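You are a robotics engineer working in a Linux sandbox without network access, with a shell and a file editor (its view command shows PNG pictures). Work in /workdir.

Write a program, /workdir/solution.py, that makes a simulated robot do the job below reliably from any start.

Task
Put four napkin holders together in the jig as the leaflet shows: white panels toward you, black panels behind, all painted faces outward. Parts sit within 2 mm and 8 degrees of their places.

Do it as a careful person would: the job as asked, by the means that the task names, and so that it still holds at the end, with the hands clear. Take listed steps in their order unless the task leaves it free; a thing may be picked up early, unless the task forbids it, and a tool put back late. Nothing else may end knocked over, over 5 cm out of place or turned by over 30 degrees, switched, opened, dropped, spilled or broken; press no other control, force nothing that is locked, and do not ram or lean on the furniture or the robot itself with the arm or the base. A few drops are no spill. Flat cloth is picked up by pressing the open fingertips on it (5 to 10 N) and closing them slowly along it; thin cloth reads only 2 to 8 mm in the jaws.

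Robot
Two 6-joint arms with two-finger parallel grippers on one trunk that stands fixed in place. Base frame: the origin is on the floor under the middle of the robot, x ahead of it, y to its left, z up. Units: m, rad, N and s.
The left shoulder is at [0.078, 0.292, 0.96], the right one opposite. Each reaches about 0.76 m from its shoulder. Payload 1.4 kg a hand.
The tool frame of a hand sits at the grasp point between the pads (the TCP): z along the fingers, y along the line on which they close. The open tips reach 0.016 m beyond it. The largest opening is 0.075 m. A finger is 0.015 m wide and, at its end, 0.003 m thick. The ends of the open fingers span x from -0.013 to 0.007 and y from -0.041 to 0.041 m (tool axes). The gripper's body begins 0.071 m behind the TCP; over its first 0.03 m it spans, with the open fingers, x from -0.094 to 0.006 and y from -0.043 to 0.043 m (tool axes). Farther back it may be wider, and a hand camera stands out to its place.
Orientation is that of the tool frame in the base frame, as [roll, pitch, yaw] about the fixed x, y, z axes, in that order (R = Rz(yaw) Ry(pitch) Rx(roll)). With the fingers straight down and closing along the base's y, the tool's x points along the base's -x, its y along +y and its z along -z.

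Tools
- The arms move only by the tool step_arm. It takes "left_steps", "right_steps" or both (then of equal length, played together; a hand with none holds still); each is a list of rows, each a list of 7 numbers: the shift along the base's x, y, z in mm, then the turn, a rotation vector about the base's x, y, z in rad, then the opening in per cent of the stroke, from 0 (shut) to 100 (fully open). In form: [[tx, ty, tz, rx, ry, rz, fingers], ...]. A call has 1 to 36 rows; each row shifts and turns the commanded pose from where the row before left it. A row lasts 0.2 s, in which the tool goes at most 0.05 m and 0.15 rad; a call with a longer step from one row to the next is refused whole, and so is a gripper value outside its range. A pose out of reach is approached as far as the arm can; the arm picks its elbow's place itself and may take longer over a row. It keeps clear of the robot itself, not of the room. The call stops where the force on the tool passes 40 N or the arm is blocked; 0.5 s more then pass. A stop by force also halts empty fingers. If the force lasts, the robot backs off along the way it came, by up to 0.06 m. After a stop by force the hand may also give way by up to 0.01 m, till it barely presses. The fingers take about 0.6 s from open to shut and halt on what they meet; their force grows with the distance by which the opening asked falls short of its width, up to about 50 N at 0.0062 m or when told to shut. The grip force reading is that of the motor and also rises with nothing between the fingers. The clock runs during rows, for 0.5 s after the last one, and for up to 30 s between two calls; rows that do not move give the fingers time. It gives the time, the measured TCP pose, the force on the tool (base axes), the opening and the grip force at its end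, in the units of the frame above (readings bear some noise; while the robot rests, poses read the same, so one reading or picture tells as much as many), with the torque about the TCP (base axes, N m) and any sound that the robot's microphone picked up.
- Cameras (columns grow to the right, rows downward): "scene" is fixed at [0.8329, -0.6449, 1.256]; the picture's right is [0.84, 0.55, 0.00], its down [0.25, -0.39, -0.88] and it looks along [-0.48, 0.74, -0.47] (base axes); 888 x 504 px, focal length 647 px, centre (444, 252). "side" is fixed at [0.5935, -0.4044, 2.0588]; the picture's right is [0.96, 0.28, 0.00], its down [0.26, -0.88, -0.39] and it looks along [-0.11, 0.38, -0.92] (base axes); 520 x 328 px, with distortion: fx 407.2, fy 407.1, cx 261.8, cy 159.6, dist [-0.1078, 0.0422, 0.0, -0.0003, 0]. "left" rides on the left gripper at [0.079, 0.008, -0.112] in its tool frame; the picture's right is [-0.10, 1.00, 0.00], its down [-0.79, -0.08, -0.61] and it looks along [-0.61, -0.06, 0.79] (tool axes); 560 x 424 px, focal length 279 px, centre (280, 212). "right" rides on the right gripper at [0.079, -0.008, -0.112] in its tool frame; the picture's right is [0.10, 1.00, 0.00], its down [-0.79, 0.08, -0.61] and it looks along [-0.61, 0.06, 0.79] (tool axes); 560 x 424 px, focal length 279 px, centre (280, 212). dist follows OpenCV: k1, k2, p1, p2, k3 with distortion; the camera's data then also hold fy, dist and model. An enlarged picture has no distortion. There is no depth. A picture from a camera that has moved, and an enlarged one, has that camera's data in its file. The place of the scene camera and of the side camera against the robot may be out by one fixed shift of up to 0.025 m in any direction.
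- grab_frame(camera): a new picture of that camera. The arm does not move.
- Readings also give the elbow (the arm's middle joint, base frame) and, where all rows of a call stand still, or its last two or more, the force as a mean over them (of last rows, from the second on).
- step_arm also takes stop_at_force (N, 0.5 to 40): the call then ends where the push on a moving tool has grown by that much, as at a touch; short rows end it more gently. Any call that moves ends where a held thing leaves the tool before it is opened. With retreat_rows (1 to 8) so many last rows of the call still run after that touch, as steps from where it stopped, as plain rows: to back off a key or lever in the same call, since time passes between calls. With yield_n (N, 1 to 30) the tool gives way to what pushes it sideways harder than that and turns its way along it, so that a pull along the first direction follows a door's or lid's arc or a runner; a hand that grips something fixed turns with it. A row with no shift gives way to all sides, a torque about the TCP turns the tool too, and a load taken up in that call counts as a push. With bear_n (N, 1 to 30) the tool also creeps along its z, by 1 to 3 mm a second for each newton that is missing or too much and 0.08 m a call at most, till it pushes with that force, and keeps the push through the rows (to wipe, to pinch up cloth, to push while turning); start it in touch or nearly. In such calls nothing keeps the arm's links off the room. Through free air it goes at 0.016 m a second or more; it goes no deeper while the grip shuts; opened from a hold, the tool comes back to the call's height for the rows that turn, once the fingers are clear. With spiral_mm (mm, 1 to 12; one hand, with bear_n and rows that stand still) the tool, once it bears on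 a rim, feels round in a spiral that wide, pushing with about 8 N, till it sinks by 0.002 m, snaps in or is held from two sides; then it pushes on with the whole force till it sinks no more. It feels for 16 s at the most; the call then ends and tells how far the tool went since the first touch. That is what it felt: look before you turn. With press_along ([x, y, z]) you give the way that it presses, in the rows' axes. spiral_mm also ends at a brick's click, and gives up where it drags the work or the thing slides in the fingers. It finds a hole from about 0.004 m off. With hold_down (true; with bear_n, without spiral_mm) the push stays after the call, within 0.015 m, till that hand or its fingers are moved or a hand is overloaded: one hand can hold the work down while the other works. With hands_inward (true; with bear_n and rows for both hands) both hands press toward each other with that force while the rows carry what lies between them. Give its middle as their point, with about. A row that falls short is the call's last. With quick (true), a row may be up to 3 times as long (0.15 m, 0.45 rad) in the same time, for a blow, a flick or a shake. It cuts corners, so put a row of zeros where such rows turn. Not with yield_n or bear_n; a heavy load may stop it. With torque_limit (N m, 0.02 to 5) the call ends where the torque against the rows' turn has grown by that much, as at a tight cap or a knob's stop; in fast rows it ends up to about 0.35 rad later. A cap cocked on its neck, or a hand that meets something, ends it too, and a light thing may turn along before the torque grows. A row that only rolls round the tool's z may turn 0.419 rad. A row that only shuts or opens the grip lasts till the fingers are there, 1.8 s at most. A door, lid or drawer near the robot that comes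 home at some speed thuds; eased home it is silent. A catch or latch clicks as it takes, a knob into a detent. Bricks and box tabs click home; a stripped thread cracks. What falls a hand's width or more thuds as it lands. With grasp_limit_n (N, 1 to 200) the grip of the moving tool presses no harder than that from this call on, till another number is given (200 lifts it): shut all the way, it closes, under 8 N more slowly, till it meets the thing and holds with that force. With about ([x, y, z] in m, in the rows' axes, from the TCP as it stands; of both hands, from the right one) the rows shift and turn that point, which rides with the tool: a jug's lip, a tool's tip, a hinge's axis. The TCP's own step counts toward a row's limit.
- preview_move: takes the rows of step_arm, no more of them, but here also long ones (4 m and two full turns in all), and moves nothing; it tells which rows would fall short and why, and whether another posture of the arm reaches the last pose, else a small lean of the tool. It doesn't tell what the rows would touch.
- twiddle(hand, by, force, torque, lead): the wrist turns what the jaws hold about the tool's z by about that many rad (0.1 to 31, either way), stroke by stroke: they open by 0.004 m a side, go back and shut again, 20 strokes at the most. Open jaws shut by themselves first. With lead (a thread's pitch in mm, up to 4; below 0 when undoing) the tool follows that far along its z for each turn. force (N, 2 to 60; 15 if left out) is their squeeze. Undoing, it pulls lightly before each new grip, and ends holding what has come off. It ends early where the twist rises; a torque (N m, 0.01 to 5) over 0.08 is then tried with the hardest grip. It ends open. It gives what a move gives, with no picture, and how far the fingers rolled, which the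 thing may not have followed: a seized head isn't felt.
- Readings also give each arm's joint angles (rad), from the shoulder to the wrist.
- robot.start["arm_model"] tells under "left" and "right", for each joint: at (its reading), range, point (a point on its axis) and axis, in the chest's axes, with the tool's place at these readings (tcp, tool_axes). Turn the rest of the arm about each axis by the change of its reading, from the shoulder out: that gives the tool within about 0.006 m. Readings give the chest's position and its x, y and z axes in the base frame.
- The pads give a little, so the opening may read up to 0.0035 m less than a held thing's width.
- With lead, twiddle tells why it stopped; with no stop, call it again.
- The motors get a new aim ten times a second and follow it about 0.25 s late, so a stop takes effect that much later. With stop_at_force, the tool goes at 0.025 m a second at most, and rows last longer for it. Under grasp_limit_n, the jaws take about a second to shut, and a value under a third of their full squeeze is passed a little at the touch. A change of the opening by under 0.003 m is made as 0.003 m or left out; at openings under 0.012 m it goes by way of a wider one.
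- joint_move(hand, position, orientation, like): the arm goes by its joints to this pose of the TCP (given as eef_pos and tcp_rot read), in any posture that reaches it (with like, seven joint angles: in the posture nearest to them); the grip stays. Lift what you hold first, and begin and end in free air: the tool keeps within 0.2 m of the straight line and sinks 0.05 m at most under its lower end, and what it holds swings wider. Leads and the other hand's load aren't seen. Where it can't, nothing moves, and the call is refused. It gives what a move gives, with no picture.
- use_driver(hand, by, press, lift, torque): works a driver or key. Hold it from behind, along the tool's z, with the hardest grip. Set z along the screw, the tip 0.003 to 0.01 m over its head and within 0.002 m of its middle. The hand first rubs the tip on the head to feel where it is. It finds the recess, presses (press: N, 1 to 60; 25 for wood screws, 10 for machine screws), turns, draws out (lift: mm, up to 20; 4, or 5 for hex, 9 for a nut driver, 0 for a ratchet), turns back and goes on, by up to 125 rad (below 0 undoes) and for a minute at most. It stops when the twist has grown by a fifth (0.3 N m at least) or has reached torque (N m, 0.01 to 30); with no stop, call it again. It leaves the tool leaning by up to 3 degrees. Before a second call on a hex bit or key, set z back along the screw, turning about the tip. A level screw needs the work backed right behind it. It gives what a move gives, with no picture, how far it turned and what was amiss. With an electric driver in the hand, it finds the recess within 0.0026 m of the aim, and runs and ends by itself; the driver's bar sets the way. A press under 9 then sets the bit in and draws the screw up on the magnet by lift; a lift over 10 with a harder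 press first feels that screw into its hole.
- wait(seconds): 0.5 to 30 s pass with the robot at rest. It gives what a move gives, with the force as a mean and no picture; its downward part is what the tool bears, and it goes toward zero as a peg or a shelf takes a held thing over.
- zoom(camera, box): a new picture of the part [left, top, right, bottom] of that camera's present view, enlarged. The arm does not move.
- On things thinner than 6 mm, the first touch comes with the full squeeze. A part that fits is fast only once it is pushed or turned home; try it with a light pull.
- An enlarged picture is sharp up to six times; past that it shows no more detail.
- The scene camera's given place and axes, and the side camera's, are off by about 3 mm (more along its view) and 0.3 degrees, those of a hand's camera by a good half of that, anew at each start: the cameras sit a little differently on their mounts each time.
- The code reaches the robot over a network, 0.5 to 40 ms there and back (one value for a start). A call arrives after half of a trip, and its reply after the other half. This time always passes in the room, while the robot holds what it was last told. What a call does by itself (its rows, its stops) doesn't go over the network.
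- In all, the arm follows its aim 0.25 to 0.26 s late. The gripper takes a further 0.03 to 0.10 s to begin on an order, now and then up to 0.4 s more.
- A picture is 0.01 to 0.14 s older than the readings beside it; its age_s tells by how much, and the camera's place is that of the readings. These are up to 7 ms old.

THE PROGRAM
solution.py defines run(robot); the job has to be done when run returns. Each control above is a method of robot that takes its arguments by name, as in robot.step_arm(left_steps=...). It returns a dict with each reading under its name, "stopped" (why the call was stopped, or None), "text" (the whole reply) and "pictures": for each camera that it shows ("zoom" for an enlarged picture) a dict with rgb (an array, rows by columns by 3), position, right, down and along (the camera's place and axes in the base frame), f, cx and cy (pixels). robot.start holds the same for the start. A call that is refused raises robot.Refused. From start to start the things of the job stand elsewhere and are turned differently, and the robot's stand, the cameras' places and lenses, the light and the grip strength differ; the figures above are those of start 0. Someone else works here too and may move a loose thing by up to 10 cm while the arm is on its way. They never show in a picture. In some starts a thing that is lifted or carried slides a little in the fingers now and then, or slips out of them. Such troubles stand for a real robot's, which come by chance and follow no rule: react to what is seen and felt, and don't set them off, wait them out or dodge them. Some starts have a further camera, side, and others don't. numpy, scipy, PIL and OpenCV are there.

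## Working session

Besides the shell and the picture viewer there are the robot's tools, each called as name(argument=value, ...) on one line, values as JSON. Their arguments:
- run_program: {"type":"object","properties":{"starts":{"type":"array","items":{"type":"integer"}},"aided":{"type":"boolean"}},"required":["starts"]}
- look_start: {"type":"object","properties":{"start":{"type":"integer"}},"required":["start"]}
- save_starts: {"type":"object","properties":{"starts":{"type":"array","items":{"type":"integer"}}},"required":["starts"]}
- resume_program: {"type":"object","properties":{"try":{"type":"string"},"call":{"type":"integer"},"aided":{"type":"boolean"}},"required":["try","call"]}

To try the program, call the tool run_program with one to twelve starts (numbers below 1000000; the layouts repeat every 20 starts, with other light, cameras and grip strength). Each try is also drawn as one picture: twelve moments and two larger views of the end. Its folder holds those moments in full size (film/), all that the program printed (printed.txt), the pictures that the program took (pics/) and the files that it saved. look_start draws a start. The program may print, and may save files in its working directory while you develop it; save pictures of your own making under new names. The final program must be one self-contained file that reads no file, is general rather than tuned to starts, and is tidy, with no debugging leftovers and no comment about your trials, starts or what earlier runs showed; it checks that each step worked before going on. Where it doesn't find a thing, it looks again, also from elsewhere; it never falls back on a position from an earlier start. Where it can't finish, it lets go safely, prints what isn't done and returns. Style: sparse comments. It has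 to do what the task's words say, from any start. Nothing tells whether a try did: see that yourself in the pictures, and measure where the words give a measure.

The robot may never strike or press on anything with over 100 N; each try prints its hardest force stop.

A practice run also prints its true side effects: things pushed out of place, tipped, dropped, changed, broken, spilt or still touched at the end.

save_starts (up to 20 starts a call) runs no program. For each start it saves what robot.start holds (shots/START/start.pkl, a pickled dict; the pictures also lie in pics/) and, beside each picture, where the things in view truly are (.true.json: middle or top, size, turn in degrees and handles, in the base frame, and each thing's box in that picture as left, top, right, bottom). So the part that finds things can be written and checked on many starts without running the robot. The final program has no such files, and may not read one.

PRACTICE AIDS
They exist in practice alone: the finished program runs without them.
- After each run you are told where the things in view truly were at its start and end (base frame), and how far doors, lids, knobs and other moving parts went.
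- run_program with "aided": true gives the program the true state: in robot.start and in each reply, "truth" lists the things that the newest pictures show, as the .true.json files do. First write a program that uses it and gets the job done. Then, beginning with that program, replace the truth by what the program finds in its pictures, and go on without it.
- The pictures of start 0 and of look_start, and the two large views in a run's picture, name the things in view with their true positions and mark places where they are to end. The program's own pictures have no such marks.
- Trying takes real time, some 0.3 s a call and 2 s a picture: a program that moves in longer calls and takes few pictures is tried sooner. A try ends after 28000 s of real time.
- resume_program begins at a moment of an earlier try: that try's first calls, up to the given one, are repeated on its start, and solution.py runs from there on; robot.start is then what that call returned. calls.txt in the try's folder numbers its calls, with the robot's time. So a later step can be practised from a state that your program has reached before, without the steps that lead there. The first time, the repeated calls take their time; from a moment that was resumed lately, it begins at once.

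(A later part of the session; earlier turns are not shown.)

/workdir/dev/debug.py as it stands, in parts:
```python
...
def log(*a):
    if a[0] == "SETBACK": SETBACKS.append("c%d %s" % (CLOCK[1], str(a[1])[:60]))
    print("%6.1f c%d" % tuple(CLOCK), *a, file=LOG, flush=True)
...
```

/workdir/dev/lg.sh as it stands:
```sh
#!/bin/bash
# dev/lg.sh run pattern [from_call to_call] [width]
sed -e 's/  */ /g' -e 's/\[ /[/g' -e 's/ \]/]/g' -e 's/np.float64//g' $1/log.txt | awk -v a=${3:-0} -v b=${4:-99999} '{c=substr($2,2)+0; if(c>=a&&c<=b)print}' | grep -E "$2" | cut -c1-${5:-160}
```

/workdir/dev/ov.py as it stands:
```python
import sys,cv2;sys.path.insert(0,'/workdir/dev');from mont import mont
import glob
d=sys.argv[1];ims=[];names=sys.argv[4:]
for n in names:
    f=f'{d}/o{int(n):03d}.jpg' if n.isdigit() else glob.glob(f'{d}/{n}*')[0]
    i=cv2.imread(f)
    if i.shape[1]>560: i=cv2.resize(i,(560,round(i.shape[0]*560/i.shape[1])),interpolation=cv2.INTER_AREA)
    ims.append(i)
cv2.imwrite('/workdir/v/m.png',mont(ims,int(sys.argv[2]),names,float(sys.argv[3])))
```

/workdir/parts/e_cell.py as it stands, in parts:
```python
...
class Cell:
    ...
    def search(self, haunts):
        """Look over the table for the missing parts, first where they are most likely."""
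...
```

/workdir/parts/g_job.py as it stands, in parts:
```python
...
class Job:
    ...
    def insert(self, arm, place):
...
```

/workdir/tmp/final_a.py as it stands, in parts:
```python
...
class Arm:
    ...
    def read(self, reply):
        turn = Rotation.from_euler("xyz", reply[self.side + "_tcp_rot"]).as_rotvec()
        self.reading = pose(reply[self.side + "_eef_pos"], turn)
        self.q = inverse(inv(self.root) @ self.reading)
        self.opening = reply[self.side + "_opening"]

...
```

```bash
cd /workdir; ls runs/034_start113 | grep -v "^[ofk][0-9]" ; ls runs/034_start113/film; dev/lg.sh runs/034_start113 "." 695 812 210 | grep -v " cam " | cut -c1-200 | head -130
```

```text
calls.txt
film
film.png
found0093.jpg
found0118.jpg
log.txt
pics
printed.txt
solution.py
00_0s.png
01_79s.png
02_153s.png
03_295s.png
04_402s.png
05_596s.png
06_818s.png
07_1181s.png
08_1384s.png
09_1716s.png
10_2016s.png
11_2474s.png
1419.5 c695 l 15 cmd [-0. 1.4 0. 0.2 0.1 0.3] got [0.5 1.3 -4.6 0.1 -0. 0.] F [2. 0. 5.] open 3.1 
1419.5 c697 fit base ['l696z', 'r697z'] 0.70 294 moved [0.01 -0.05 -0.02 0.01 -0. -0.19] at [64.28 -45.63 17.45 0.01 -0.01 -0.12] o629 o630
1419.5 c697 fit black ['l696z', 'r697z'] 0.81 189 moved [-0.14 -0.14 -0.25 0. 0.02 -0.2] at [64.05 -25.42 17.44 -0.16 0.26 179.52] o631 o632
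1419.5 c697 LOOK err [-0.28 0.21 -0.01 -0.18 -0.09 -0.35]
1419.5 c697 LAND [-0.28 0.21 -0.01 -0.18 -0.09 -0.35]
1421.7 c698 l 3 cmd [0. 0. 0. 0. 0. 0.] got [-0.1 -0.1 -0.5 0. 0.1 -0.] F [-2. -0. 0.] open 12.1 
1423.6 c699 l 6 cmd [-0.1 0. 45.6 -0. -0.1 -0.] got [1.1 0.5 41.6 -0. -0.1 -0.1] F [-4. -1. -1.] open 12.1 
1425.6 c702 fit black ['l701z', 'r702z'] 0.84 285 moved [-0.01 0.17 -0.24 0.05 -0.02 0.23] at [64.05 -25.26 17.2 -0.19 0.17 179.75] o635 o636
1425.6 c702 FINAL err [-0.28 0.37 -0.25 -0.12 -0.11 -0.12]
1425.6 c702 CHOOSE white [-230. -24. 11.5 0. 0. 0.] [(-1.7), (7.7)] ('left', array([0. , 0. , 57. , -0. , -172.5, -0.]), array([0.73]))
1425.6 c702 CHECKPOINT
1425.6 c702 PICK left white 
1438.3 c704 r 53 cmd [122. -391.6 216.5 -44.5 -34.1 -3.6] got [137.6 -385.8 210.1 -42. -39. 0.9] F [0. 0. 1.] open 23.9 
1439.7 c705 l 3 cmd [0. 0. 0. 0. 0. 0.] got [-1.9 -0.5 -0.9 -0. 0.2 -0.1] F [2. 2. -0.] open 23.0 
1445.8 c706 l 28 cmd [-300.5 18.6 43.9 1.8 15.8 1.2] got [-294.2 0.4 50.5 0.4 14.2 1.1] F [2. -0. -0.] open 23.0 
1445.8 c708 fit white ['l708z'] 1.00 117 moved [0.27 -0.03 -0. -0.04 0.06 0.02] at [-229.73 -24.03 11.5 -0.04 0.06 0.02] o638
1447.5 c709 l 4 cmd [-3.2 -0. -56.2 -0.1 0.8 -0.3] got [-3.2 0. -55.9 -0. 0.7 -0.3] F [1. -1. 1.] open 23.0 
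1449.8 c711 l 8 cmd [-0.5 -0.5 -39.9 -0.2 0.1 -0.1] got [-1.2 -0.9 -38.6 0. -0. -0.2] F [-0. 0. 1.] open 23.0 {'stop_at_force': 20}
1450.7 c713 l 1 cmd [1.2 -0.1 -0.3 -0.2 0. -0.1] got [1.1 0.9 -0.7 -0.4 0.1 0.1] F [-1. -1. 1.] open 23.0 {'stop_at_force': 20}
1452.2 c715 l 3 cmd [0. 0. 0. 0. 0. 0.] got [0.1 -0.5 0. -0.2 0. 0.] F [-1. -1. -0.] open 2.0 
1454.2 c716 l 7 cmd [0.2 0.1 24.2 0. -0. -0.] got [-0.7 0.1 24. -0.1 -0. 0.] F [-0. 1. -1.] open 2.0 
1455.7 c717 l 5 cmd [1. 0. 71.4 0.1 -0.1 -0.] got [0.8 -0.7 71.4 -0. 0.2 -0.1] F [-0. 0. -1.] open 2.0 
1455.7 c717 HOLD left [-0.05 0. 56.71 0. -172.5 0.] [0.37 inf]
1455.7 c717 CHECKPOINT
1455.7 c717 INSERT left white
1460.5 c718 l 21 cmd [166.8 -54.8 5.8 -0.6 -1.3 -0.3] got [165.7 -42. 6.9 1. 0.1 -0.4] F [-2. -0. -1.] open 2.0 
1461.4 c719 l 2 cmd [-0. -0.5 -1. -0.6 -0.3 0.1] got [0. -0.5 -1. -0.8 -0.4 0.2] F [0. 0. 1.] open 2.0 
1463.1 c721 l 5 cmd [-0.4 0.4 -65.4 0.2 0.3 0.] got [-0.2 -0.2 -65.5 0. -0. 0.1] F [1. -2. 1.] open 2.0 
1478.1 c723 r 67 cmd [-235.9 348.9 -223.8 45.8 47.3 -0.7] got [-251.3 337.1 -217.9 39.8 53.7 -10.] F [1. 1. 1.] open 23.9 
1479.0 c724 r 2 cmd [-1.1 1.1 -0.4 0.1 0. -0.1] got [-2.3 0.9 -1.8 -0.1 0.1 0.2] F [1. -1. 1.] open 23.9 
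1479.0 c727 fit base ['l726z', 'r727z'] 0.81 210 moved [0.02 -0.12 -0. 0. -0. -0.06] at [-63.61 -46.17 17.47 0.02 -0. -0.26] o646 o647
1479.0 c727 fit white ['l726z', 'r727z'] 0.88 236 moved [-0.41 0.17 -0.27 0.1 0.12 -0.08] at [-64.1 -66.12 45.93 -0.06 -0.08 -0.18] o648 o649
1479.0 c727 LOOK err [-0.4 0.04 28.47 -0.08 -0.08 0.08]
1480.7 c728 l 1 cmd [0.3 -0.1 -14.5 0. 0.1 -0.] got [0.1 0.2 -13.9 -0. 0.5 -0.] F [-3. -0. -0.] open 2.0 
1480.7 c730 fit base ['l729z', 'r730z'] 0.75 188 moved [0.05 -0.05 -0.01 0. -0. -0.13] at [-63.56 -46.22 17.46 0.02 -0. -0.39] o652 o653
1480.7 c730 fit white ['l729z', 'r730z'] 0.82 221 moved [-0.11 0.07 0.12 0.04 0.07 0.02] at [-64.39 -65.66 32.04 -0.03 0.45 -0.17] o654 o655
1480.7 c730 LOOK err [-0.69 0.56 14.59 -0.05 0.46 0.22]
1482.1 c731 l 1 cmd [0.2 -0.4 -6.5 0. -0.3 -0.1] got [0.8 -0.5 -6.6 0.2 -0.6 -0.1] F [-1. -0. 0.] open 2.0 
1482.1 c733 fit base ['l732z', 'r733z'] 0.61 152 moved [-0.09 -0.18 -0.01 0. -0. 0.06] at [-63.65 -46.4 17.45 0.02 -0.01 -0.33] o658 o659
1482.1 c733 fit white ['l732z', 'r733z'] 0.82 214 moved [0.27 -0.12 -0.17 -0.11 -0.05 0.06] at [-63.34 -65.29 25.51 0.07 -0.1 -0.08] o660 o661
1482.1 c733 LOOK err [0.42 1.12 8.06 0.05 -0.09 0.26]
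1484.7 c734 l 7 cmd [-0.3 -0.7 -10.6 -0. 0.1 -0.2] got [-0.7 -0.2 -4.7 0.1 -0.1 -0.] F [2. 1. 16.] open 2.0 
1484.7 c736 fit base ['l735z', 'r736z'] 0.65 160 moved [0.05 0.21 -0. 0. -0. -0.02] at [-63.6 -46.19 17.45 0.02 -0.01 -0.35] o664 o665
1484.7 c736 fit white ['l735z', 'r736z'] 0.82 207 moved [-0.28 0.09 0.56 0.04 0.04 0.02] at [-64.14 -65.36 22.37 0.26 -0.2 -0.06] o666 o667
1484.7 c736 LOOK err [-0.41 0.83 4.92 0.24 -0.19 0.3]
1484.7 c736 LAND [-0.41 0.83 4.92 0.24 -0.19 0.3]
1488.9 c737 l 15 cmd [0.2 -0.5 -0. -0.1 0.1 -0.2] got [0.2 -1.1 -3.9 -0.4 0.2 -0.5] F [1. -1. 4.] open 2.0 
1488.9 c739 fit base ['l738z', 'r739z'] 0.49 122 moved [-0.16 -0.49 -0. 0. -0. 0.16] at [-63.76 -46.68 17.45 0.02 -0.01 -0.19] o670 o671
1488.9 c739 fit white ['l738z', 'r739z'] 0.66 146 moved [-0.17 0.01 -0.42 0.09 0.29 0.03] at [-64.32 -66.06 17.31 -0.01 0.3 -0.47] o672 o673
1488.9 c739 LOOK err [-0.6 0.13 -0.13 -0.04 0.3 -0.11]
1488.9 c739 LAND [-0.6 0.13 -0.13 -0.04 0.3 -0.11]
1490.9 c740 l 3 cmd [0. 0. 0. 0. 0. 0.] got [-0.3 -0.3 -1.7 0. 0.1 -0.] F [-0. 1. 1.] open 12.1 
1492.7 c741 l 6 cmd [0.3 0.3 46.9 0. -0.1 0.] got [0.4 0.6 45.4 -0. 0.1 -0.] F [0. -0. -2.] open 12.1 
1494.7 c744 fit white ['l743z', 'r744z'] 0.76 270 moved [0.31 0.49 0.22 3.03 -0.3 0.51] at [-64.01 -65.57 17.53 3.02 0.01 0.06] o676 o677
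1494.7 c744 FINAL err [-0.29 0.62 0.09 3. 0.01 0.41]
1496.6 c745 l 3 cmd [0. 0. 0. 0. 0. 0.] got [0.1 0.1 0.2 -0. 0. -0.] F [-0. 0. -1.] open 21.1 
1498.9 c746 l 7 cmd [0. -0. -41.1 0. -0.3 0.1] got [0.1 0.2 -39.9 0.1 -0.5 0.1] F [0. 1. 0.] open 21.1 {'stop_at_force': 20}
1500.4 c748 l 3 cmd [0. 0. 0. 0. 0. 0.] got [-0.3 -0. -0.2 0. 0.1 -0.] F [1. 0. -1.] open 2.0 
1501.1 c749 l 1 cmd [-0. -0. -2. -0. 0. 0.] got [0.5 -0.5 -0.6 0.1 -0.1 -0.1] F [2. 0. 6.] open 2.0 
1502.5 c750 l 3 cmd [0. 0. 0. 0. 0. 0.] got [-0.9 -0.2 -0.5 0. 0.2 -0.] F [1. 0. 1.] open 12.1 
1504.2 c751 l 6 cmd [0.9 0.2 45.8 -0. -0.3 -0.] got [0.4 0.2 43.8 -0. -0.1 -0.1] F [-2. -0. -0.] open 12.1 
1506.2 c754 fit white ['l753z', 'r754z'] 0.73 269 moved [-0.5 -0.34 0.11 1.46 -0.18 -0.14] at [-64.51 -65.91 17.64 4.48 -0.18 -0.07] o681 o682
1506.2 c754 FINAL err [-0.79 0.28 0.2 4.45 -0.18 0.28]
1508.2 c755 l 3 cmd [0. 0. 0. 0. 0. 0.] got [0.2 0.2 0.4 0. -0.1 0.3] F [-1. -1. 1.] open 21.1 
1510.5 c756 l 8 cmd [-0.3 -0.1 -44. -0.1 0.1 -0.] got [0.2 0.4 -42.6 0. 0.1 0.2] F [-0. -1. 2.] open 21.1 {'stop_at_force': 20}
1511.4 c758 l 1 cmd [-0.7 0.1 -0.8 -0.1 0. -0.] got [-0.4 -0.3 -1.1 0. -0. -0.] F [0. -0. 0.] open 21.1 {'stop_at_force': 20}
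1513.3 c760 l 3 cmd [0. 0. 0. 0. 0. 0.] got [-0.2 0.2 -0.4 -0.3 0.1 0.2] F [0. 0. -0.] open 2.0 
1514.1 c761 l 1 cmd [-0. -0. -2. -0. 0. 0.] got [0.3 0. -0.3 0. 0. -0.] F [-1. 1. 3.] open 2.0 
1515.2 c762 l 3 cmd [0. 0. 0. 0. 0. 0.] got [-0.4 -0.3 -0.1 0. 0. -0.3] F [-0. 0. 1.] open 12.1 
1517.0 c763 l 6 cmd [0.4 0.3 45.3 -0.1 -0.1 0.3] got [-0.2 -0.5 42.7 -0. -0.2 0.3] F [-0. 0. -1.] open 12.1 
1519.0 c766 fit white ['l765z', 'r766z'] 0.70 243 moved [0.1 -0.78 0.11 -5.13 0.14 -0.1] at [-64.41 -66.68 17.75 -0.65 -0.05 -0.17] o689 o690
1519.0 c766 FINAL err [-0.69 -0.49 0.31 -0.67 -0.04 0.18]
1519.0 c766 CHOOSE white [-230. 72. 11.5 0. 0. 0.] [(7.7)] ('left', array([0., 0., 57., 0., 165., 0.]), array([0.51]))
1519.0 c766 CHECKPOINT
1519.0 c766 PICK left white 
1534.6 c768 r 67 cmd [238.2 -349.3 226.2 -45.6 -47.6 0.5] got [254.4 -338.2 220.9 -39.7 -53.9 9.8] F [-1. -1. -1.] open 23.9 
1535.7 c769 l 3 cmd [0. 0. 0. 0. 0. 0.] got [-0. -0. -0.2 0. -0. -0.] F [-0. -0. -1.] open 23.0 
1542.7 c770 l 32 cmd [-169.3 157. 48.9 1.3 -19.2 0.4] got [-166.9 139. 45.5 0.1 -21.7 0.2] F [1. 1. -0.] open 23.0 
1542.7 c772 fit white ['l772z'] 1.00 110 moved [-0.01 0.08 0.01 0.05 -0.01 0.16] at [-230.01 72.08 11.51 0.05 -0.01 0.16] o692
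1544.3 c773 l 4 cmd [-0.6 -0.1 -56.1 0. -0. 0.1] got [-1.3 1. -54.4 0.3 -0. 0.1] F [0. -1. 1.] open 23.0 
1546.8 c775 l 9 cmd [-0.2 -1.1 -41.6 -0.1 0. 0.1] got [0. -1.7 -41.4 0. -0. -0.2] F [-1. -1. 1.] open 23.0 {'stop_at_force': 20}
1548.3 c777 l 3 cmd [0. 0. 0. 0. 0. 0.] got [0.5 -0.1 -0.5 -0.1 -0.3 0.4] F [0. 0. -0.] open 2.0 
1550.2 c778 l 7 cmd [0.2 0.3 24.2 0. -0. -0.] got [0.3 -0.5 23.9 -0.1 0. -0.] F [-1. -0. -2.] open 2.0 
1551.8 c779 l 5 cmd [-0.1 0.8 71.7 0.2 -0.1 0.] got [-0. 0.9 71.9 -0.1 0.1 -0.] F [1. -0. -2.] open 2.0 
1551.8 c779 HOLD left [-0.47 0. 56.17 -0. 164.91 0.] [0.22]
1551.8 c779 CHECKPOINT
1551.8 c779 INSERT left white
1559.3 c780 l 35 cmd [297.9 -162. 7.9 -2.1 -3.2 -0.3] got [293.7 -138.1 5. 0.4 -0. -0.4] F [-2. 1. 0.] open 2.0 
1561.1 c782 l 5 cmd [1.5 -0. -64.3 -0.3 -0.2 -0.] got [1.6 -0.2 -63.1 -0.1 -0.5 -0.] F [-2. -0. 0.] open 2.0 
1573.4 c784 r 54 cmd [-126.2 353.7 -221.5 44.8 32.7 7.1] got [-141.7 348.1 -216.6 42.5 37.9 2.7] F [0. 0. 0.] open 23.9 
1573.4 c787 fit base ['l786z', 'r787z'] 0.78 214 moved [0.02 0.11 -0. 0. -0. 0.01] at [64.31 -45.52 17.44 0.02 -0.01 -0.11] o699 o700
1573.4 c787 fit white ['l786z', 'r787z'] 0.90 275 moved [-0.36 0.16 -0.31 0.08 -0.01 -0.05] at [64.33 -65.68 47.24 0.36 -0.15 -0.22] o701 o702
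1573.4 c787 LOOK err [0.06 -0.16 29.81 0.34 -0.14 -0.11]
1575.2 c788 l 2 cmd [0.1 0.3 -15.9 -0.2 0.1 0.] got [0.1 0. -16.2 -0.4 0.1 0.1] F [0. -0. 2.] open 2.0 
1575.2 c790 fit base ['l789z', 'r790z'] 0.70 195 moved [-0.03 -0.03 -0.01 0. -0. 0.04] at [64.28 -45.56 17.44 0.02 -0.01 -0.07] o705 o706
1575.2 c790 fit white ['l789z', 'r790z'] 0.89 271 moved [-0.13 -0.05 0.32 -0.01 0.07 -0.] at [64.75 -66.84 31.48 -0.05 -0.05 -0.26] o707 o708
1575.2 c790 LOOK err [0.49 -1.28 14.05 -0.07 -0.04 -0.19]
1576.8 c791 l 1 cmd [-0.2 0.8 -6.1 0. 0. 0.1] got [-0.1 0.9 -5.3 -0. -0. 0.1] F [3. 0. 0.] open 2.0 
1576.8 c793 fit base ['l792z', 'r793z'] 0.68 187 moved [0.05 0.13 -0.01 0. -0. 0.05] at [64.33 -45.43 17.43 0.02 -0.02 -0.02] o711 o712
1576.8 c793 fit white ['l792z', 'r793z'] 0.80 247 moved [-0.48 0.12 -0.82 0.13 0.38 -0.07] at [63.68 -65.57 24.86 0.09 0.41 -0.2] o713 o714
1576.8 c793 LOOK err [-0.65 -0.14 7.45 0.06 0.42 -0.18]
1579.6 c794 l 7 cmd [0.4 0.1 -9.9 -0.1 -0.3 0.1] got [0.1 -0.2 -8.8 -0. -0.3 0.] F [-1. -1. 4.] open 2.0 
1579.6 c796 fit base ['l795z', 'r796z'] 0.47 128 moved [0.2 -0.08 -0.01 0. -0. 0.09] at [64.53 -45.51 17.42 0.03 -0.02 0.06] o717 o718
1579.6 c796 fit white ['l795z', 'r796z'] 0.54 140 moved [0.48 -0.09 0.83 -0.15 -0.49 0.06] at [64.58 -65.47 17.6 -0.01 -0.43 -0.12] o719 o720
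1579.6 c796 fit white ['l795z', 'r796z'] 0.54 140 moved [0.49 -0.16 0.84 -0.17 -0.52 -0.01] at [64.59 -65.54 17.62 -0.04 -0.46 -0.18] o721 o722
1579.6 c796 fit white ['l795z', 'r796z'] 0.56 144 moved [18.02 -0.29 -3.63 -0.25 -22.55 -0.04] at [64.58 -65.65 17.63 -0.07 -0.49 -0.29] o723 o724
1579.6 c796 fit white ['l795z', 'r796z'] 0.48 123 moved [-17.96 -2.82 -1.39 -0.04 21.4 -3.03] at [64.08 -68.21 17.79 -0.49 -0.54 -3.09] o725 o726
1579.6 c796 fit white ['l795z', 'r796z'] 0.17 48 moved [-1.01 3.35 -3.77 4.71 3.48 -2.84] at [30.99 -61.98 28.23 5.68 47.51 -1.17] o727 o728
1579.6 c796 fit white ['l795z', 'r796z'] 0.17 37 moved [-13.92 -0.38 5.11 -2.62 12.8 1.9] at [83.85 -65.78 33.23 -1.59 -31.13 2.69] o729 o730
1579.6 c796 fit white ['l795z', 'r796z'] 0.27 70 moved [-9.05 0.12 -2.08 -0.81 20.66 0.26] at [13.45 -65.18 45.34 -0.87 86.71 -0.58] o731 o732
1579.6 c796 fit white ['l795z', 'r796z'] 0.47 61 moved [5.75 1.86 -7.11 -3.8 -23.46 6.43] at [114.75 -63.54 35.2 0.5 -89.29 8.26] o733 o734
1579.6 c796 fit white ['l795z', 'r796z'] 0.30 77 moved [-4.95 -0.17 -0.09 0.89 2.45 0.9] at [14.52 -65.45 65.16 0.06 90.51 1.04] o735 o736
1579.6 c796 fit white ['l795z', 'r796z'] 0.36 59 moved [0.81 3.67 -5.02 -5.3 -1.3 5.63] at [114.92 -61.7 54.67 0.26 -89.08 8.65] o737 o738
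1579.6 c796 LOOK err [0.26 -0.04 0.18 -0.03 -0.42 -0.1]
1579.6 c796 LAND [0.26 -0.04 0.18 -0.03 -0.42 -0.1]
1584.0 c797 l 3 cmd [0. 0. 0. 0. 0. 0.] got [-0.5 0.1 -0.7 -0. -0. 0.] F [-1. -0. 1.] open 12.1 
1585.8 c798 l 6 cmd [0.3 -0.1 45.9 0. -0. -0.] got [0.1 0.1 42.8 -0. 0.1 0.] F [0. 0. -1.] open 12.1 
1587.8 c801 fit white ['l800z', 'r801z'] 0.80 305 moved [-0.38 0.19 -0.16 1.23 0.42 0.14] at [64.21 -65.29 17.44 1.22 -0.01 0.02] o741 o742
1587.8 c801 FINAL err [-0.12 0.14 0.02 1.2 0. 0.04]
1587.8 c801 CHECKPOINT
1587.8 c801 INSPECT
1595.2 c802 l 31 cmd [-341.4 130.6 179.9 -4.5 3.7 65.9] got [-332.2 105.9 186.6 -4.3 3.7 65.9] F [0. 1. 2.] open 12.1 
1600.4 c803 r 23 cmd [-35.9 76.7 64. -25.9 44.3 -16.4] got [-38.8 75.1 62.4 -26.3 44. -16.5] F [-1. -2. -0.] open 23.9 
1601.4 c804 r 2 cmd [-1. -0.5 0.5 -0.7 0.2 0.4] got [-0.5 -0.2 0.4 -0.9 0.4 0.4] F [-1. -2. 0.] open 23.9 
1614.6 c808 r 59 cmd [161.3 -430.7 156. -32.5 -70.9 24.9] got [178.7 -423.6 153. -21.4 -70.7 38.1] F [1. 1. 1.] open 23.9 
1620.0 c809 l 24 cmd [269.2 -50.1 -115.4 -0.2 -12.7 -14.3] got [259. -30.9 -119.2 1.2 -10.8 -13.4] F [-2. -1. -1.] open 12.1 
1620.0 c811 fit white ['r806z', 'l811z'] 0.90 94 moved [0.06 -0.23 0.7 -0.35 0.06 0.01] at [64.26 -65.52 18.15 0.87 0.04 0.02] o747 o748
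1620.0 c811 INSPECT white front right True [-0.06 -0.09 0.73 0.85 0.06 0.04]
1620.0 c811 fit white ['r806z', 'l811z'] 0.76 71 moved [0.02 0.1 0.04 -0.52 0.02 0.14] at [-64.4 -66.59 17.79 -1.17 -0.03 -0.03] o749 o750
1620.0 c811 INSPECT white front left True [-0.67 -0.4 0.34 -1.19 -0.02 0.32]
```

```bash
cd /workdir; python3 dev/ov.py runs/034_start113 4 0.62 629 630 646 647 676 677 689 690 699 700 747 748
```

```text
(no output)
```

View /workdir/v/m.png

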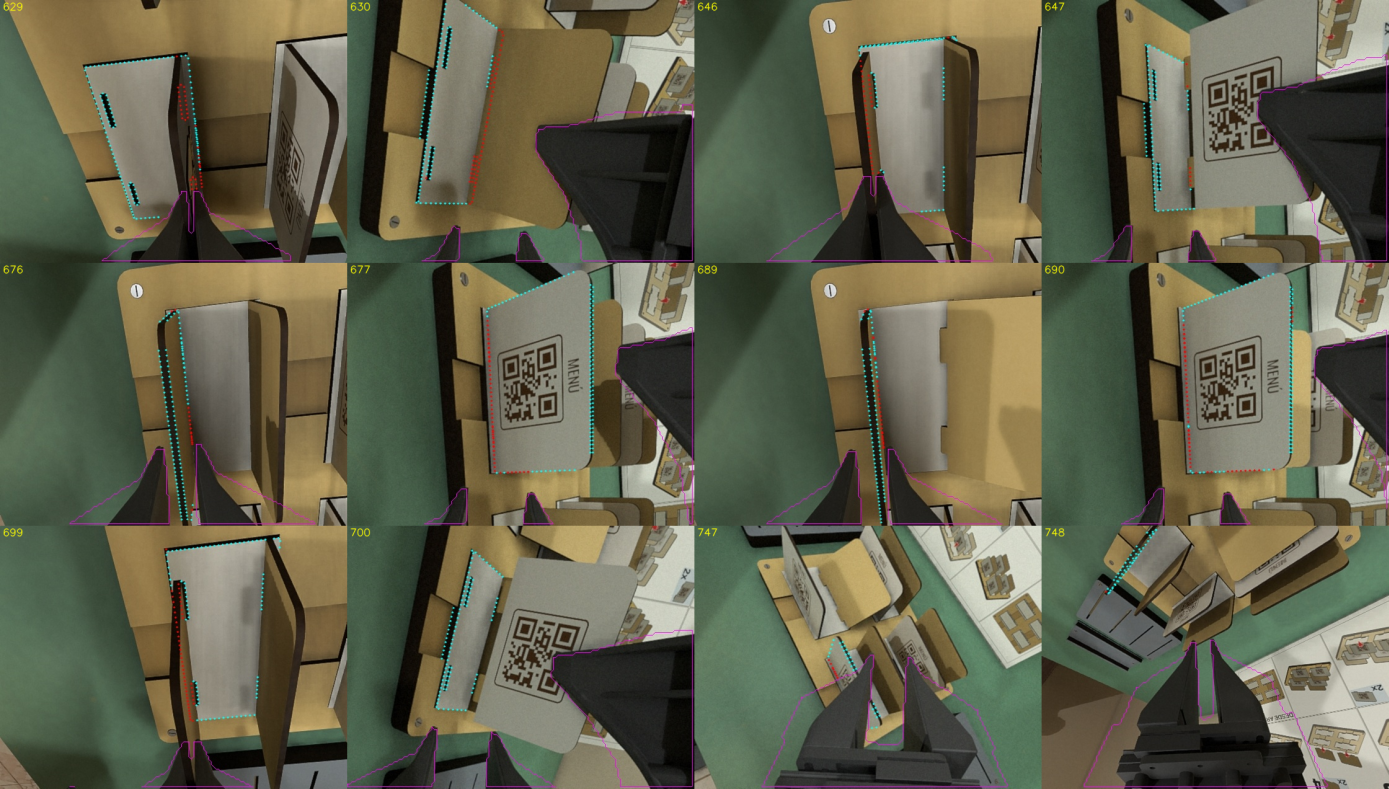

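```bash
cd /workdir; ls runs/034_start113/pics | awk -F_ '$1+0>=735 && $1+0<=770' | tr '\n' ' '; python3 - <<'E'
import sys; sys.path.insert(0,'dev')
import re
s=open('dev/lib.py').read(); print(s[:2500])
E
```

```text
736_zoom.json 736_zoom.png 737_zoom.json 737_zoom.png 739_zoom.json 739_zoom.png 740_zoom.json 740_zoom.png 742_zoom.json 742_zoom.png 743_zoom.json 743_zoom.png 745_zoom.json 745_zoom.png 746_zoom.json 746_zoom.png 750_zoom.json 750_zoom.png 751_zoom.json 751_zoom.png 756_left.json 756_left.png 757_zoom.json 757_zoom.png 759_left.json 759_left.png 761_left.json 761_left.png 763_left.json 763_left.png 770_left.json 770_left.png import glob, json, pickle, sys, time, os
for f in sorted(glob.glob('/workdir/parts/*.py')): exec(open(f).read())
from PIL import Image
np.set_printoptions(precision=2, suppress=True, linewidth=170)
U = np.repeat([1000, 1 / DEG], 3)
def six(T): return gap(np.eye(4), T) * U
def picture(path):
    p = json.load(open(path[:-4] + '.json')); p['rgb'] = np.array(Image.open(path).convert('RGB')); return p
class Fake:
    def __init__(s, start): s.start = pickle.load(open(f'/workdir/shots/{start}/start.pkl', 'rb'))
class Loader(pickle.Unpickler):
    def persistent_load(self, k): return None if k == "robot" else globals()[k]
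def _noview(d):
    v = View.__new__(View); v.__dict__.update(d); v.covers = []; v.rgb = np.zeros((v.size[1], v.size[0], 3), np.float32); return v
def checkpoint(path): return Loader(open(path, 'rb')).load()[0]
def replay(cell, arm, path, locate=True):
    v = View(picture(path)); q = inverse(inv(arm.root) @ v.stated @ inv(inv(arm.reading0) @ arm.lens.stated)); cell.rig.moved(arm, q - arm.q); arm.q = q
    cell.shoot = lambda *a: v; cell.sync()
    return arm.locate() if locate else arm.place_view(v)
def prepare(cell, start):
    s = Fake(start % 20).start
    for arm in cell.arms: arm.reading0 = pose(s[arm.side + '_eef_pos'], Rotation.from_euler('xyz', s[arm.side + '_tcp_rot']).as_rotvec())
@functools.cache
def pic_index(run):
    fs = sorted(glob.glob(f'{run}/pics/*.json')); fs = [f for f in fs if 'true' not in f]
    js = [json.load(open(f)) for f in fs]
    return fs, np.array([[*j['position'], *j['along'], *j['right'], j['f'] / 1e3, j['cx'] / 1e3, j['cy'] / 1e3] for j in js])
def load_fit(run, n):
    views, covers, body, T, scene, prior, share, count = Loader(open(f'{run}/f{n:04d}.pkl', 'rb')).load()
    fs, keys = pic_index(run)
    for v, c in zip(views, covers):
        v.covers = c; d = abs(keys - np.r_[v.stated[:3, 3], v.stated[:3, 2], v.stated[:3, 0], v.f / 1e3, (v.centre + .5) / 1e3]).max(1)
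        if d.min() < 3e-4: v.file = fs[d.argmin()]; v.rgb = View(picture(v.file[:-5] + '.png')).rgb
        else: print('no picture', v.name, d.min())
    return views, body, T, scene, prior, share, count
def wire(view, bodies, scene):
    im = np.clip(view.rgb[..., ::-1], 0, 255).astype(np.uint8).copy()
    for b, col in zip(bodies, [(0, 255, 255), (0, 0, 255), (255, 255, 0), (255, 0, 255)] * 9):
        p, _ = outline(view, b, 4)
        if len(p):
            for x in view.project(p[view.shows(p, scene, .4 * MM)])[0]: cv2.circle(im, tuple(np
```

```bash
cd /workdir; python3 - <<'E'
import cv2,numpy as np,glob
fs=sorted(f for f in glob.glob('runs/034_start113/pics/*.png') if 715<=int(f.split('/')[-1].split('_')[0])<=752)
print([f.split('/')[-1] for f in fs])
ims=[cv2.putText(cv2.resize(cv2.imread(f),(400,303)),f.split('/')[-1][:3],(4,14),0,.5,(0,255,255)) for f in fs[-12:]]
cv2.imwrite('v/m.png',np.vstack([np.hstack(ims[i:i+4]) for i in range(0,12,4)]))
E
```

```text
['715_zoom.png', '728_left.png', '732_right.png', '733_zoom.png', '734_zoom.png', '736_zoom.png', '737_zoom.png', '739_zoom.png', '740_zoom.png', '742_zoom.png', '743_zoom.png', '745_zoom.png', '746_zoom.png', '750_zoom.png', '751_zoom.png']
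```

View /workdir/v/m.png

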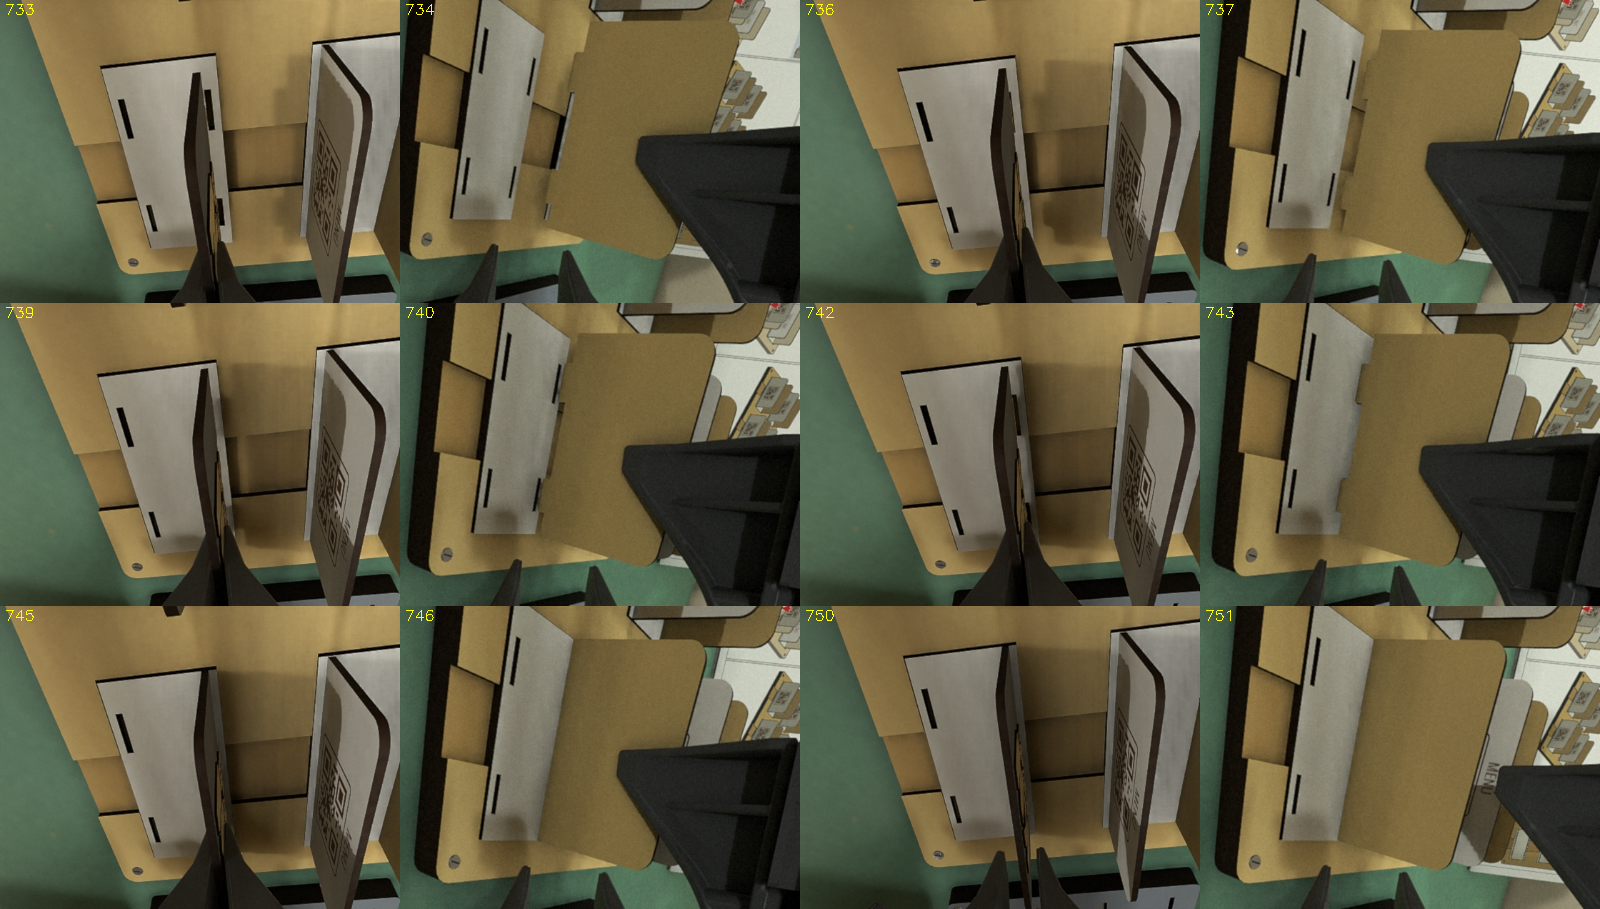

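```bash
cd /workdir; python3 dev/ov.py runs/034_start113 4 0.7 672 674 676 678 679 681 682 683 684 685 686 689; dev/lg.sh runs/034_start113 " cam " 740 766 150
```

```text
1494.7 c743 cam l743z 0.77 105 [0.19 -0.29 -0.73 -0.05 0.02 -0.11] o674
1494.7 c744 cam r744z 0.84 139 [-0.01 -0.03 -0.13 0.02 0. -0.04] o675
1498.9 c747 cam l747 0.91 108 [0.17 -0.39 -0.15 -0. -0.03 -0.13] o678
1506.2 c753 cam l753z 0.76 101 [-0.05 0.43 -0.2 0.04 -0.04 0.22] o679
1506.2 c754 cam r754z 0.88 144 [-0.18 -0.09 -0.01 0.02 0.01 0.01] o680
1510.5 c757 cam l757 0.87 104 [0.14 -0.57 0.03 0.02 -0.02 -0.17] o683
1511.4 c759 cam l759 0.85 102 [0.07 -0.11 -0.02 0.05 -0. -0.] o684
1519.0 c765 cam l765z 0.45 59 [-0.04 0.48 -0.41 -0.04 -0.01 0.06] o685
1519.0 c765 cam l765z 0.46 59 [1.35 -0.82 -2.28 0.22 0.12 -0.06] o686
1519.0 c765 cam l765z 0.48 61 [3.67 -0.92 -0.84 0.3 0.74 -0.13] o687
1519.0 c766 cam r766z 0.94 153 [-0.13 0.09 0.08 -0.03 0.03 -0.01] o688
```

View /workdir/v/m.png

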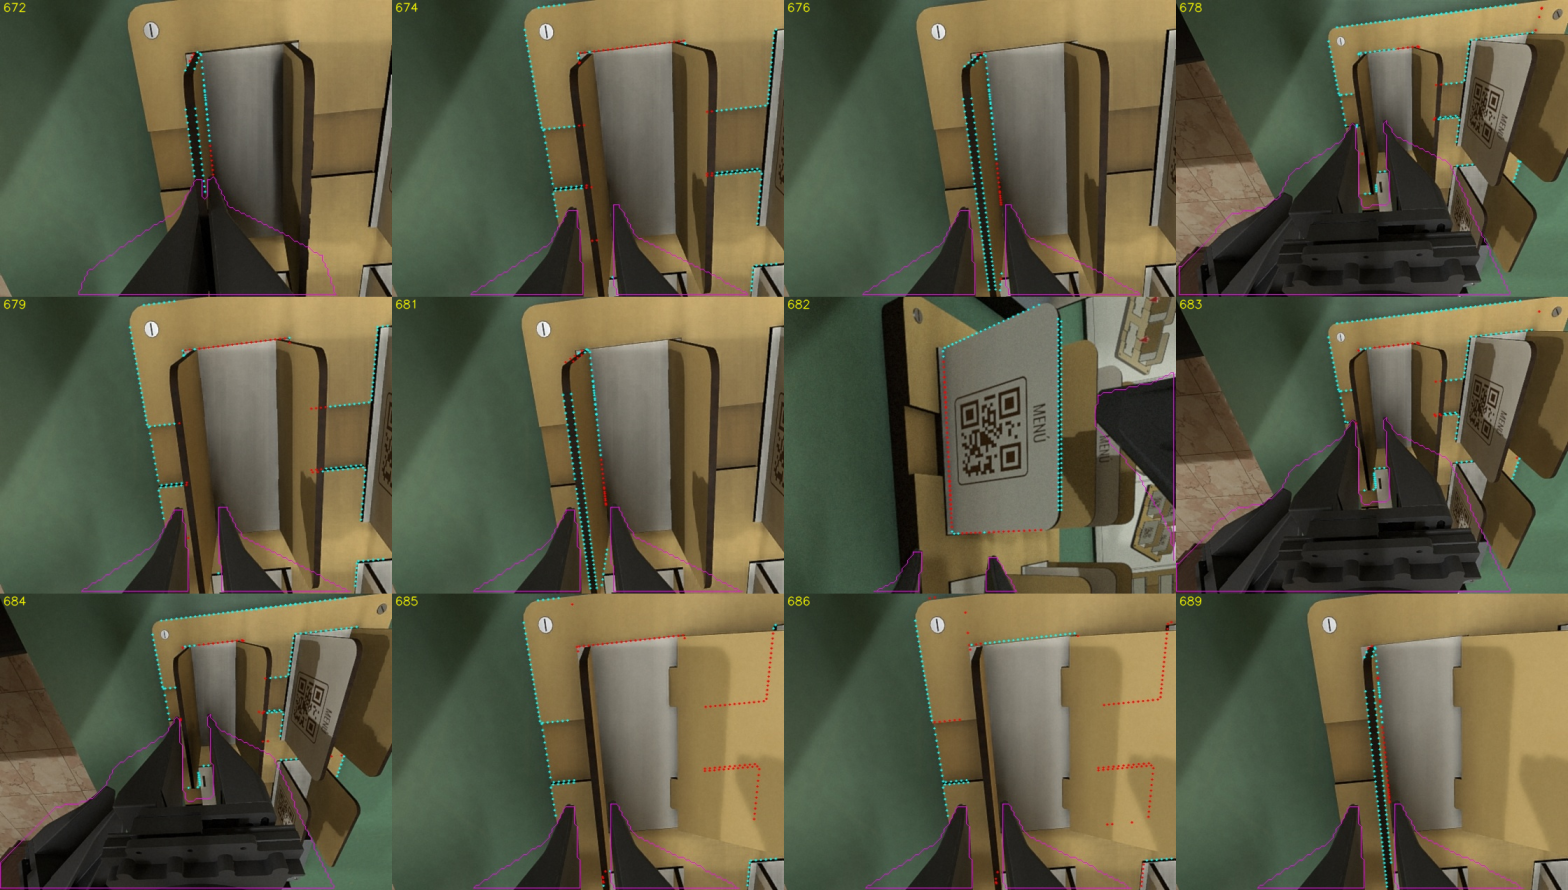

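```bash
cd /workdir; python3 - <<'E'
import glob,re,numpy as np
def nums(s): return [float(x) for x in re.findall(r'-?\d+\.?\d*(?:e-?\d+)?',s[s.rindex('['):])]
for run in sorted(glob.glob('runs/0[23]*')):
    try: L=open(run+'/log.txt').read().split('\n')
    except: continue
    out=[];kind=None;ins=[]
    for l in L:
        m=re.search(r' INSERT (\w+) (\w+)',l)
        if m:
            kind=m.group(2)
            if kind!='base': out.append([kind[0]])
        if 'FINAL err' in l and kind and kind!='base': out[-1].append('%.1f'%nums(l)[3])
        if re.search(r'INSPECT (white|black)',l): ins.append('%.1f'%nums(l)[3]+('' if 'True' in l else '?'))
    if out: print(run[5:],' '.join(o[0]+','.join(o[1:]) for o in out),'|',' '.join(ins))
E
```

```text
023_start100 b0.1 b3.2,-0.2 w-1.4 w0.1 b-2.5,-2.8,0.2 b-2.5,-0.9 w-2.9,-0.2 w-2.9,0.4 | 0.3 -0.5 0.1 0.1 -0.1 -1.6 0.1 -0.2
023_start101 b0.6 b-0.7 w1.5 w-0.0 b-4.8,-0.6 b-4.7,-2.5,-2.2,-1.0 w0.7 w-1.9,4.2,2.2,-2.7,-0.5 | -0.5? -0.7 -0.1 -0.1 -0.1 -1.0 -0.3 -0.3
023_start107 b0.2 b0.2 w0.3 w-0.1 b-4.6,-0.1 b0.3 w-0.6 w-1.7,-0.7 | 0.3 -0.8 0.2 0.1 0.6 0.7 0.6 -0.1
023_start109 b0.1 b-1.1 w0.1 w0.1 b b b-0.7 b-4.8,0.2 w-2.3,-0.6 w-0.3 | -0.9 -1.0 -0.1 -0.1 -0.5 -0.1 -0.4 -0.2
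023_start112 b-0.9 b-2.6,-0.8 w0.9 w0.2 b-4.5,-4.5,-1.7,0.1 b-0.8 w0.5 w-0.9 | -0.7 0.6 0.1 0.2 -0.1 1.1 0.3 -0.9
023_start115 b-1.0 | 
027_start102 b0.2 b0.8 w0.9 w0.6 b b-2.2,-4.8,-4.8,-1.0 b-0.0 w-0.2 w0.3 | 0.3? -0.1 0.2 -0.3 -4.6 0.9 -0.1 0.3 -0.3 -0.4 0.1 0.3 -1.0 1.3 -0.4 0.4
027_start103 b-0.9 b-1.8,0.3 w0.2 w0.5 b0.3 b-0.3 w0.6 w-0.4 | -0.4 0.8 0.2 -4.5 0.3 0.3 0.4 -0.5 -0.5 -0.2 0.3 0.2 0.3 0.2 0.4 -0.1
027_start104 b-4.8,-3.4,0.3 | 
027_start106 b-0.0 | 
027_start108 b-0.7 b-0.5 w-0.7 w0.0 b-0.8 b0.5 w-0.6 w-0.2 | -0.6 -0.7 -0.2 -0.2 -0.3 -1.1 -0.1 -0.4
031_start110 b0.1 b-1.2 w0.3 w1.1 b-3.3,-3.7,-4.4,0.2 b-2.0,-4.8,-4.8,-0.1 w-0.6 w0.2 | 0.1 -0.7 0.1 0.1 -0.1 0.2 0.3 -0.5
031_start113 b0.1 b0.1 w-0.9 w0.2 b-0.4 b0.5 w0.2 w-0.5 | -0.6 -0.1 0.1 0.4 0.2 -0.7 -0.1 -4.6 -0.7 0.1 0.2 0.5 0.5 -0.3 0.0 -1.0
031_start116 b-2.8,-0.7 b-2.0,-0.9 w-0.1 w-0.0 b-0.1 b-4.6,-4.7,-0.6 w-0.4 w-0.2 | -0.7 -0.7 0.1 -0.0 -0.2 -0.1 -0.3 -0.1
031_start117 b-1.1 b0.2 w-5.0,-0.6 w0.3 b0.1 b-1.5 w-0.3 w-0.2 | -0.1 -0.1 -0.5 0.1 0.0 -0.6 0.2 -0.2
031_start119 b-0.1 b-1.7,-2.2,-4.6,-4.6,-4.7,-2.3,0.1 w0.3 w2.3,0.7 b0.2 b-0.2 w-0.1 w-0.3 | -0.4 -0.7 -4.6 -4.5 -0.8 0.2 -0.1 -0.0 -0.5 -4.5 -4.7 -0.0 -0.2 0.0 0.4 -0.2 -0.8 -4.7 -0.7 -0.1 -0.4 -0.1 0.6 -0.3 -0.7 -0.9 -0.6 0.1 -0.3 0.2 0.6 0.0
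034_start100 b-0.3 b b-0.3 w | 
034_start103 b-0.1 b-0.4 w-1.3 w-0.6 | 
034_start104 b-0.3 b-0.3 w-0.5 w w0.9 | 
034_start107 b-1.2 b-1.3 w0.1 w-4.7,-0.1 b-4.7,-1.2 b-2.6,-4.8,-0.6 w3.0,0.8 w-0.1 | -0.4 0.1 -0.1 -0.5 0.1 -0.0 -0.1 -0.2
034_start113 b-0.5 b-1.8,0.7 w-0.1 w4.4,0.3 b-0.2 b-0.1 w3.0,4.5,-0.7 w1.2 w | 0.8 -1.2 0.1 -0.2? -0.1 -8.9 -0.1 -0.1
```

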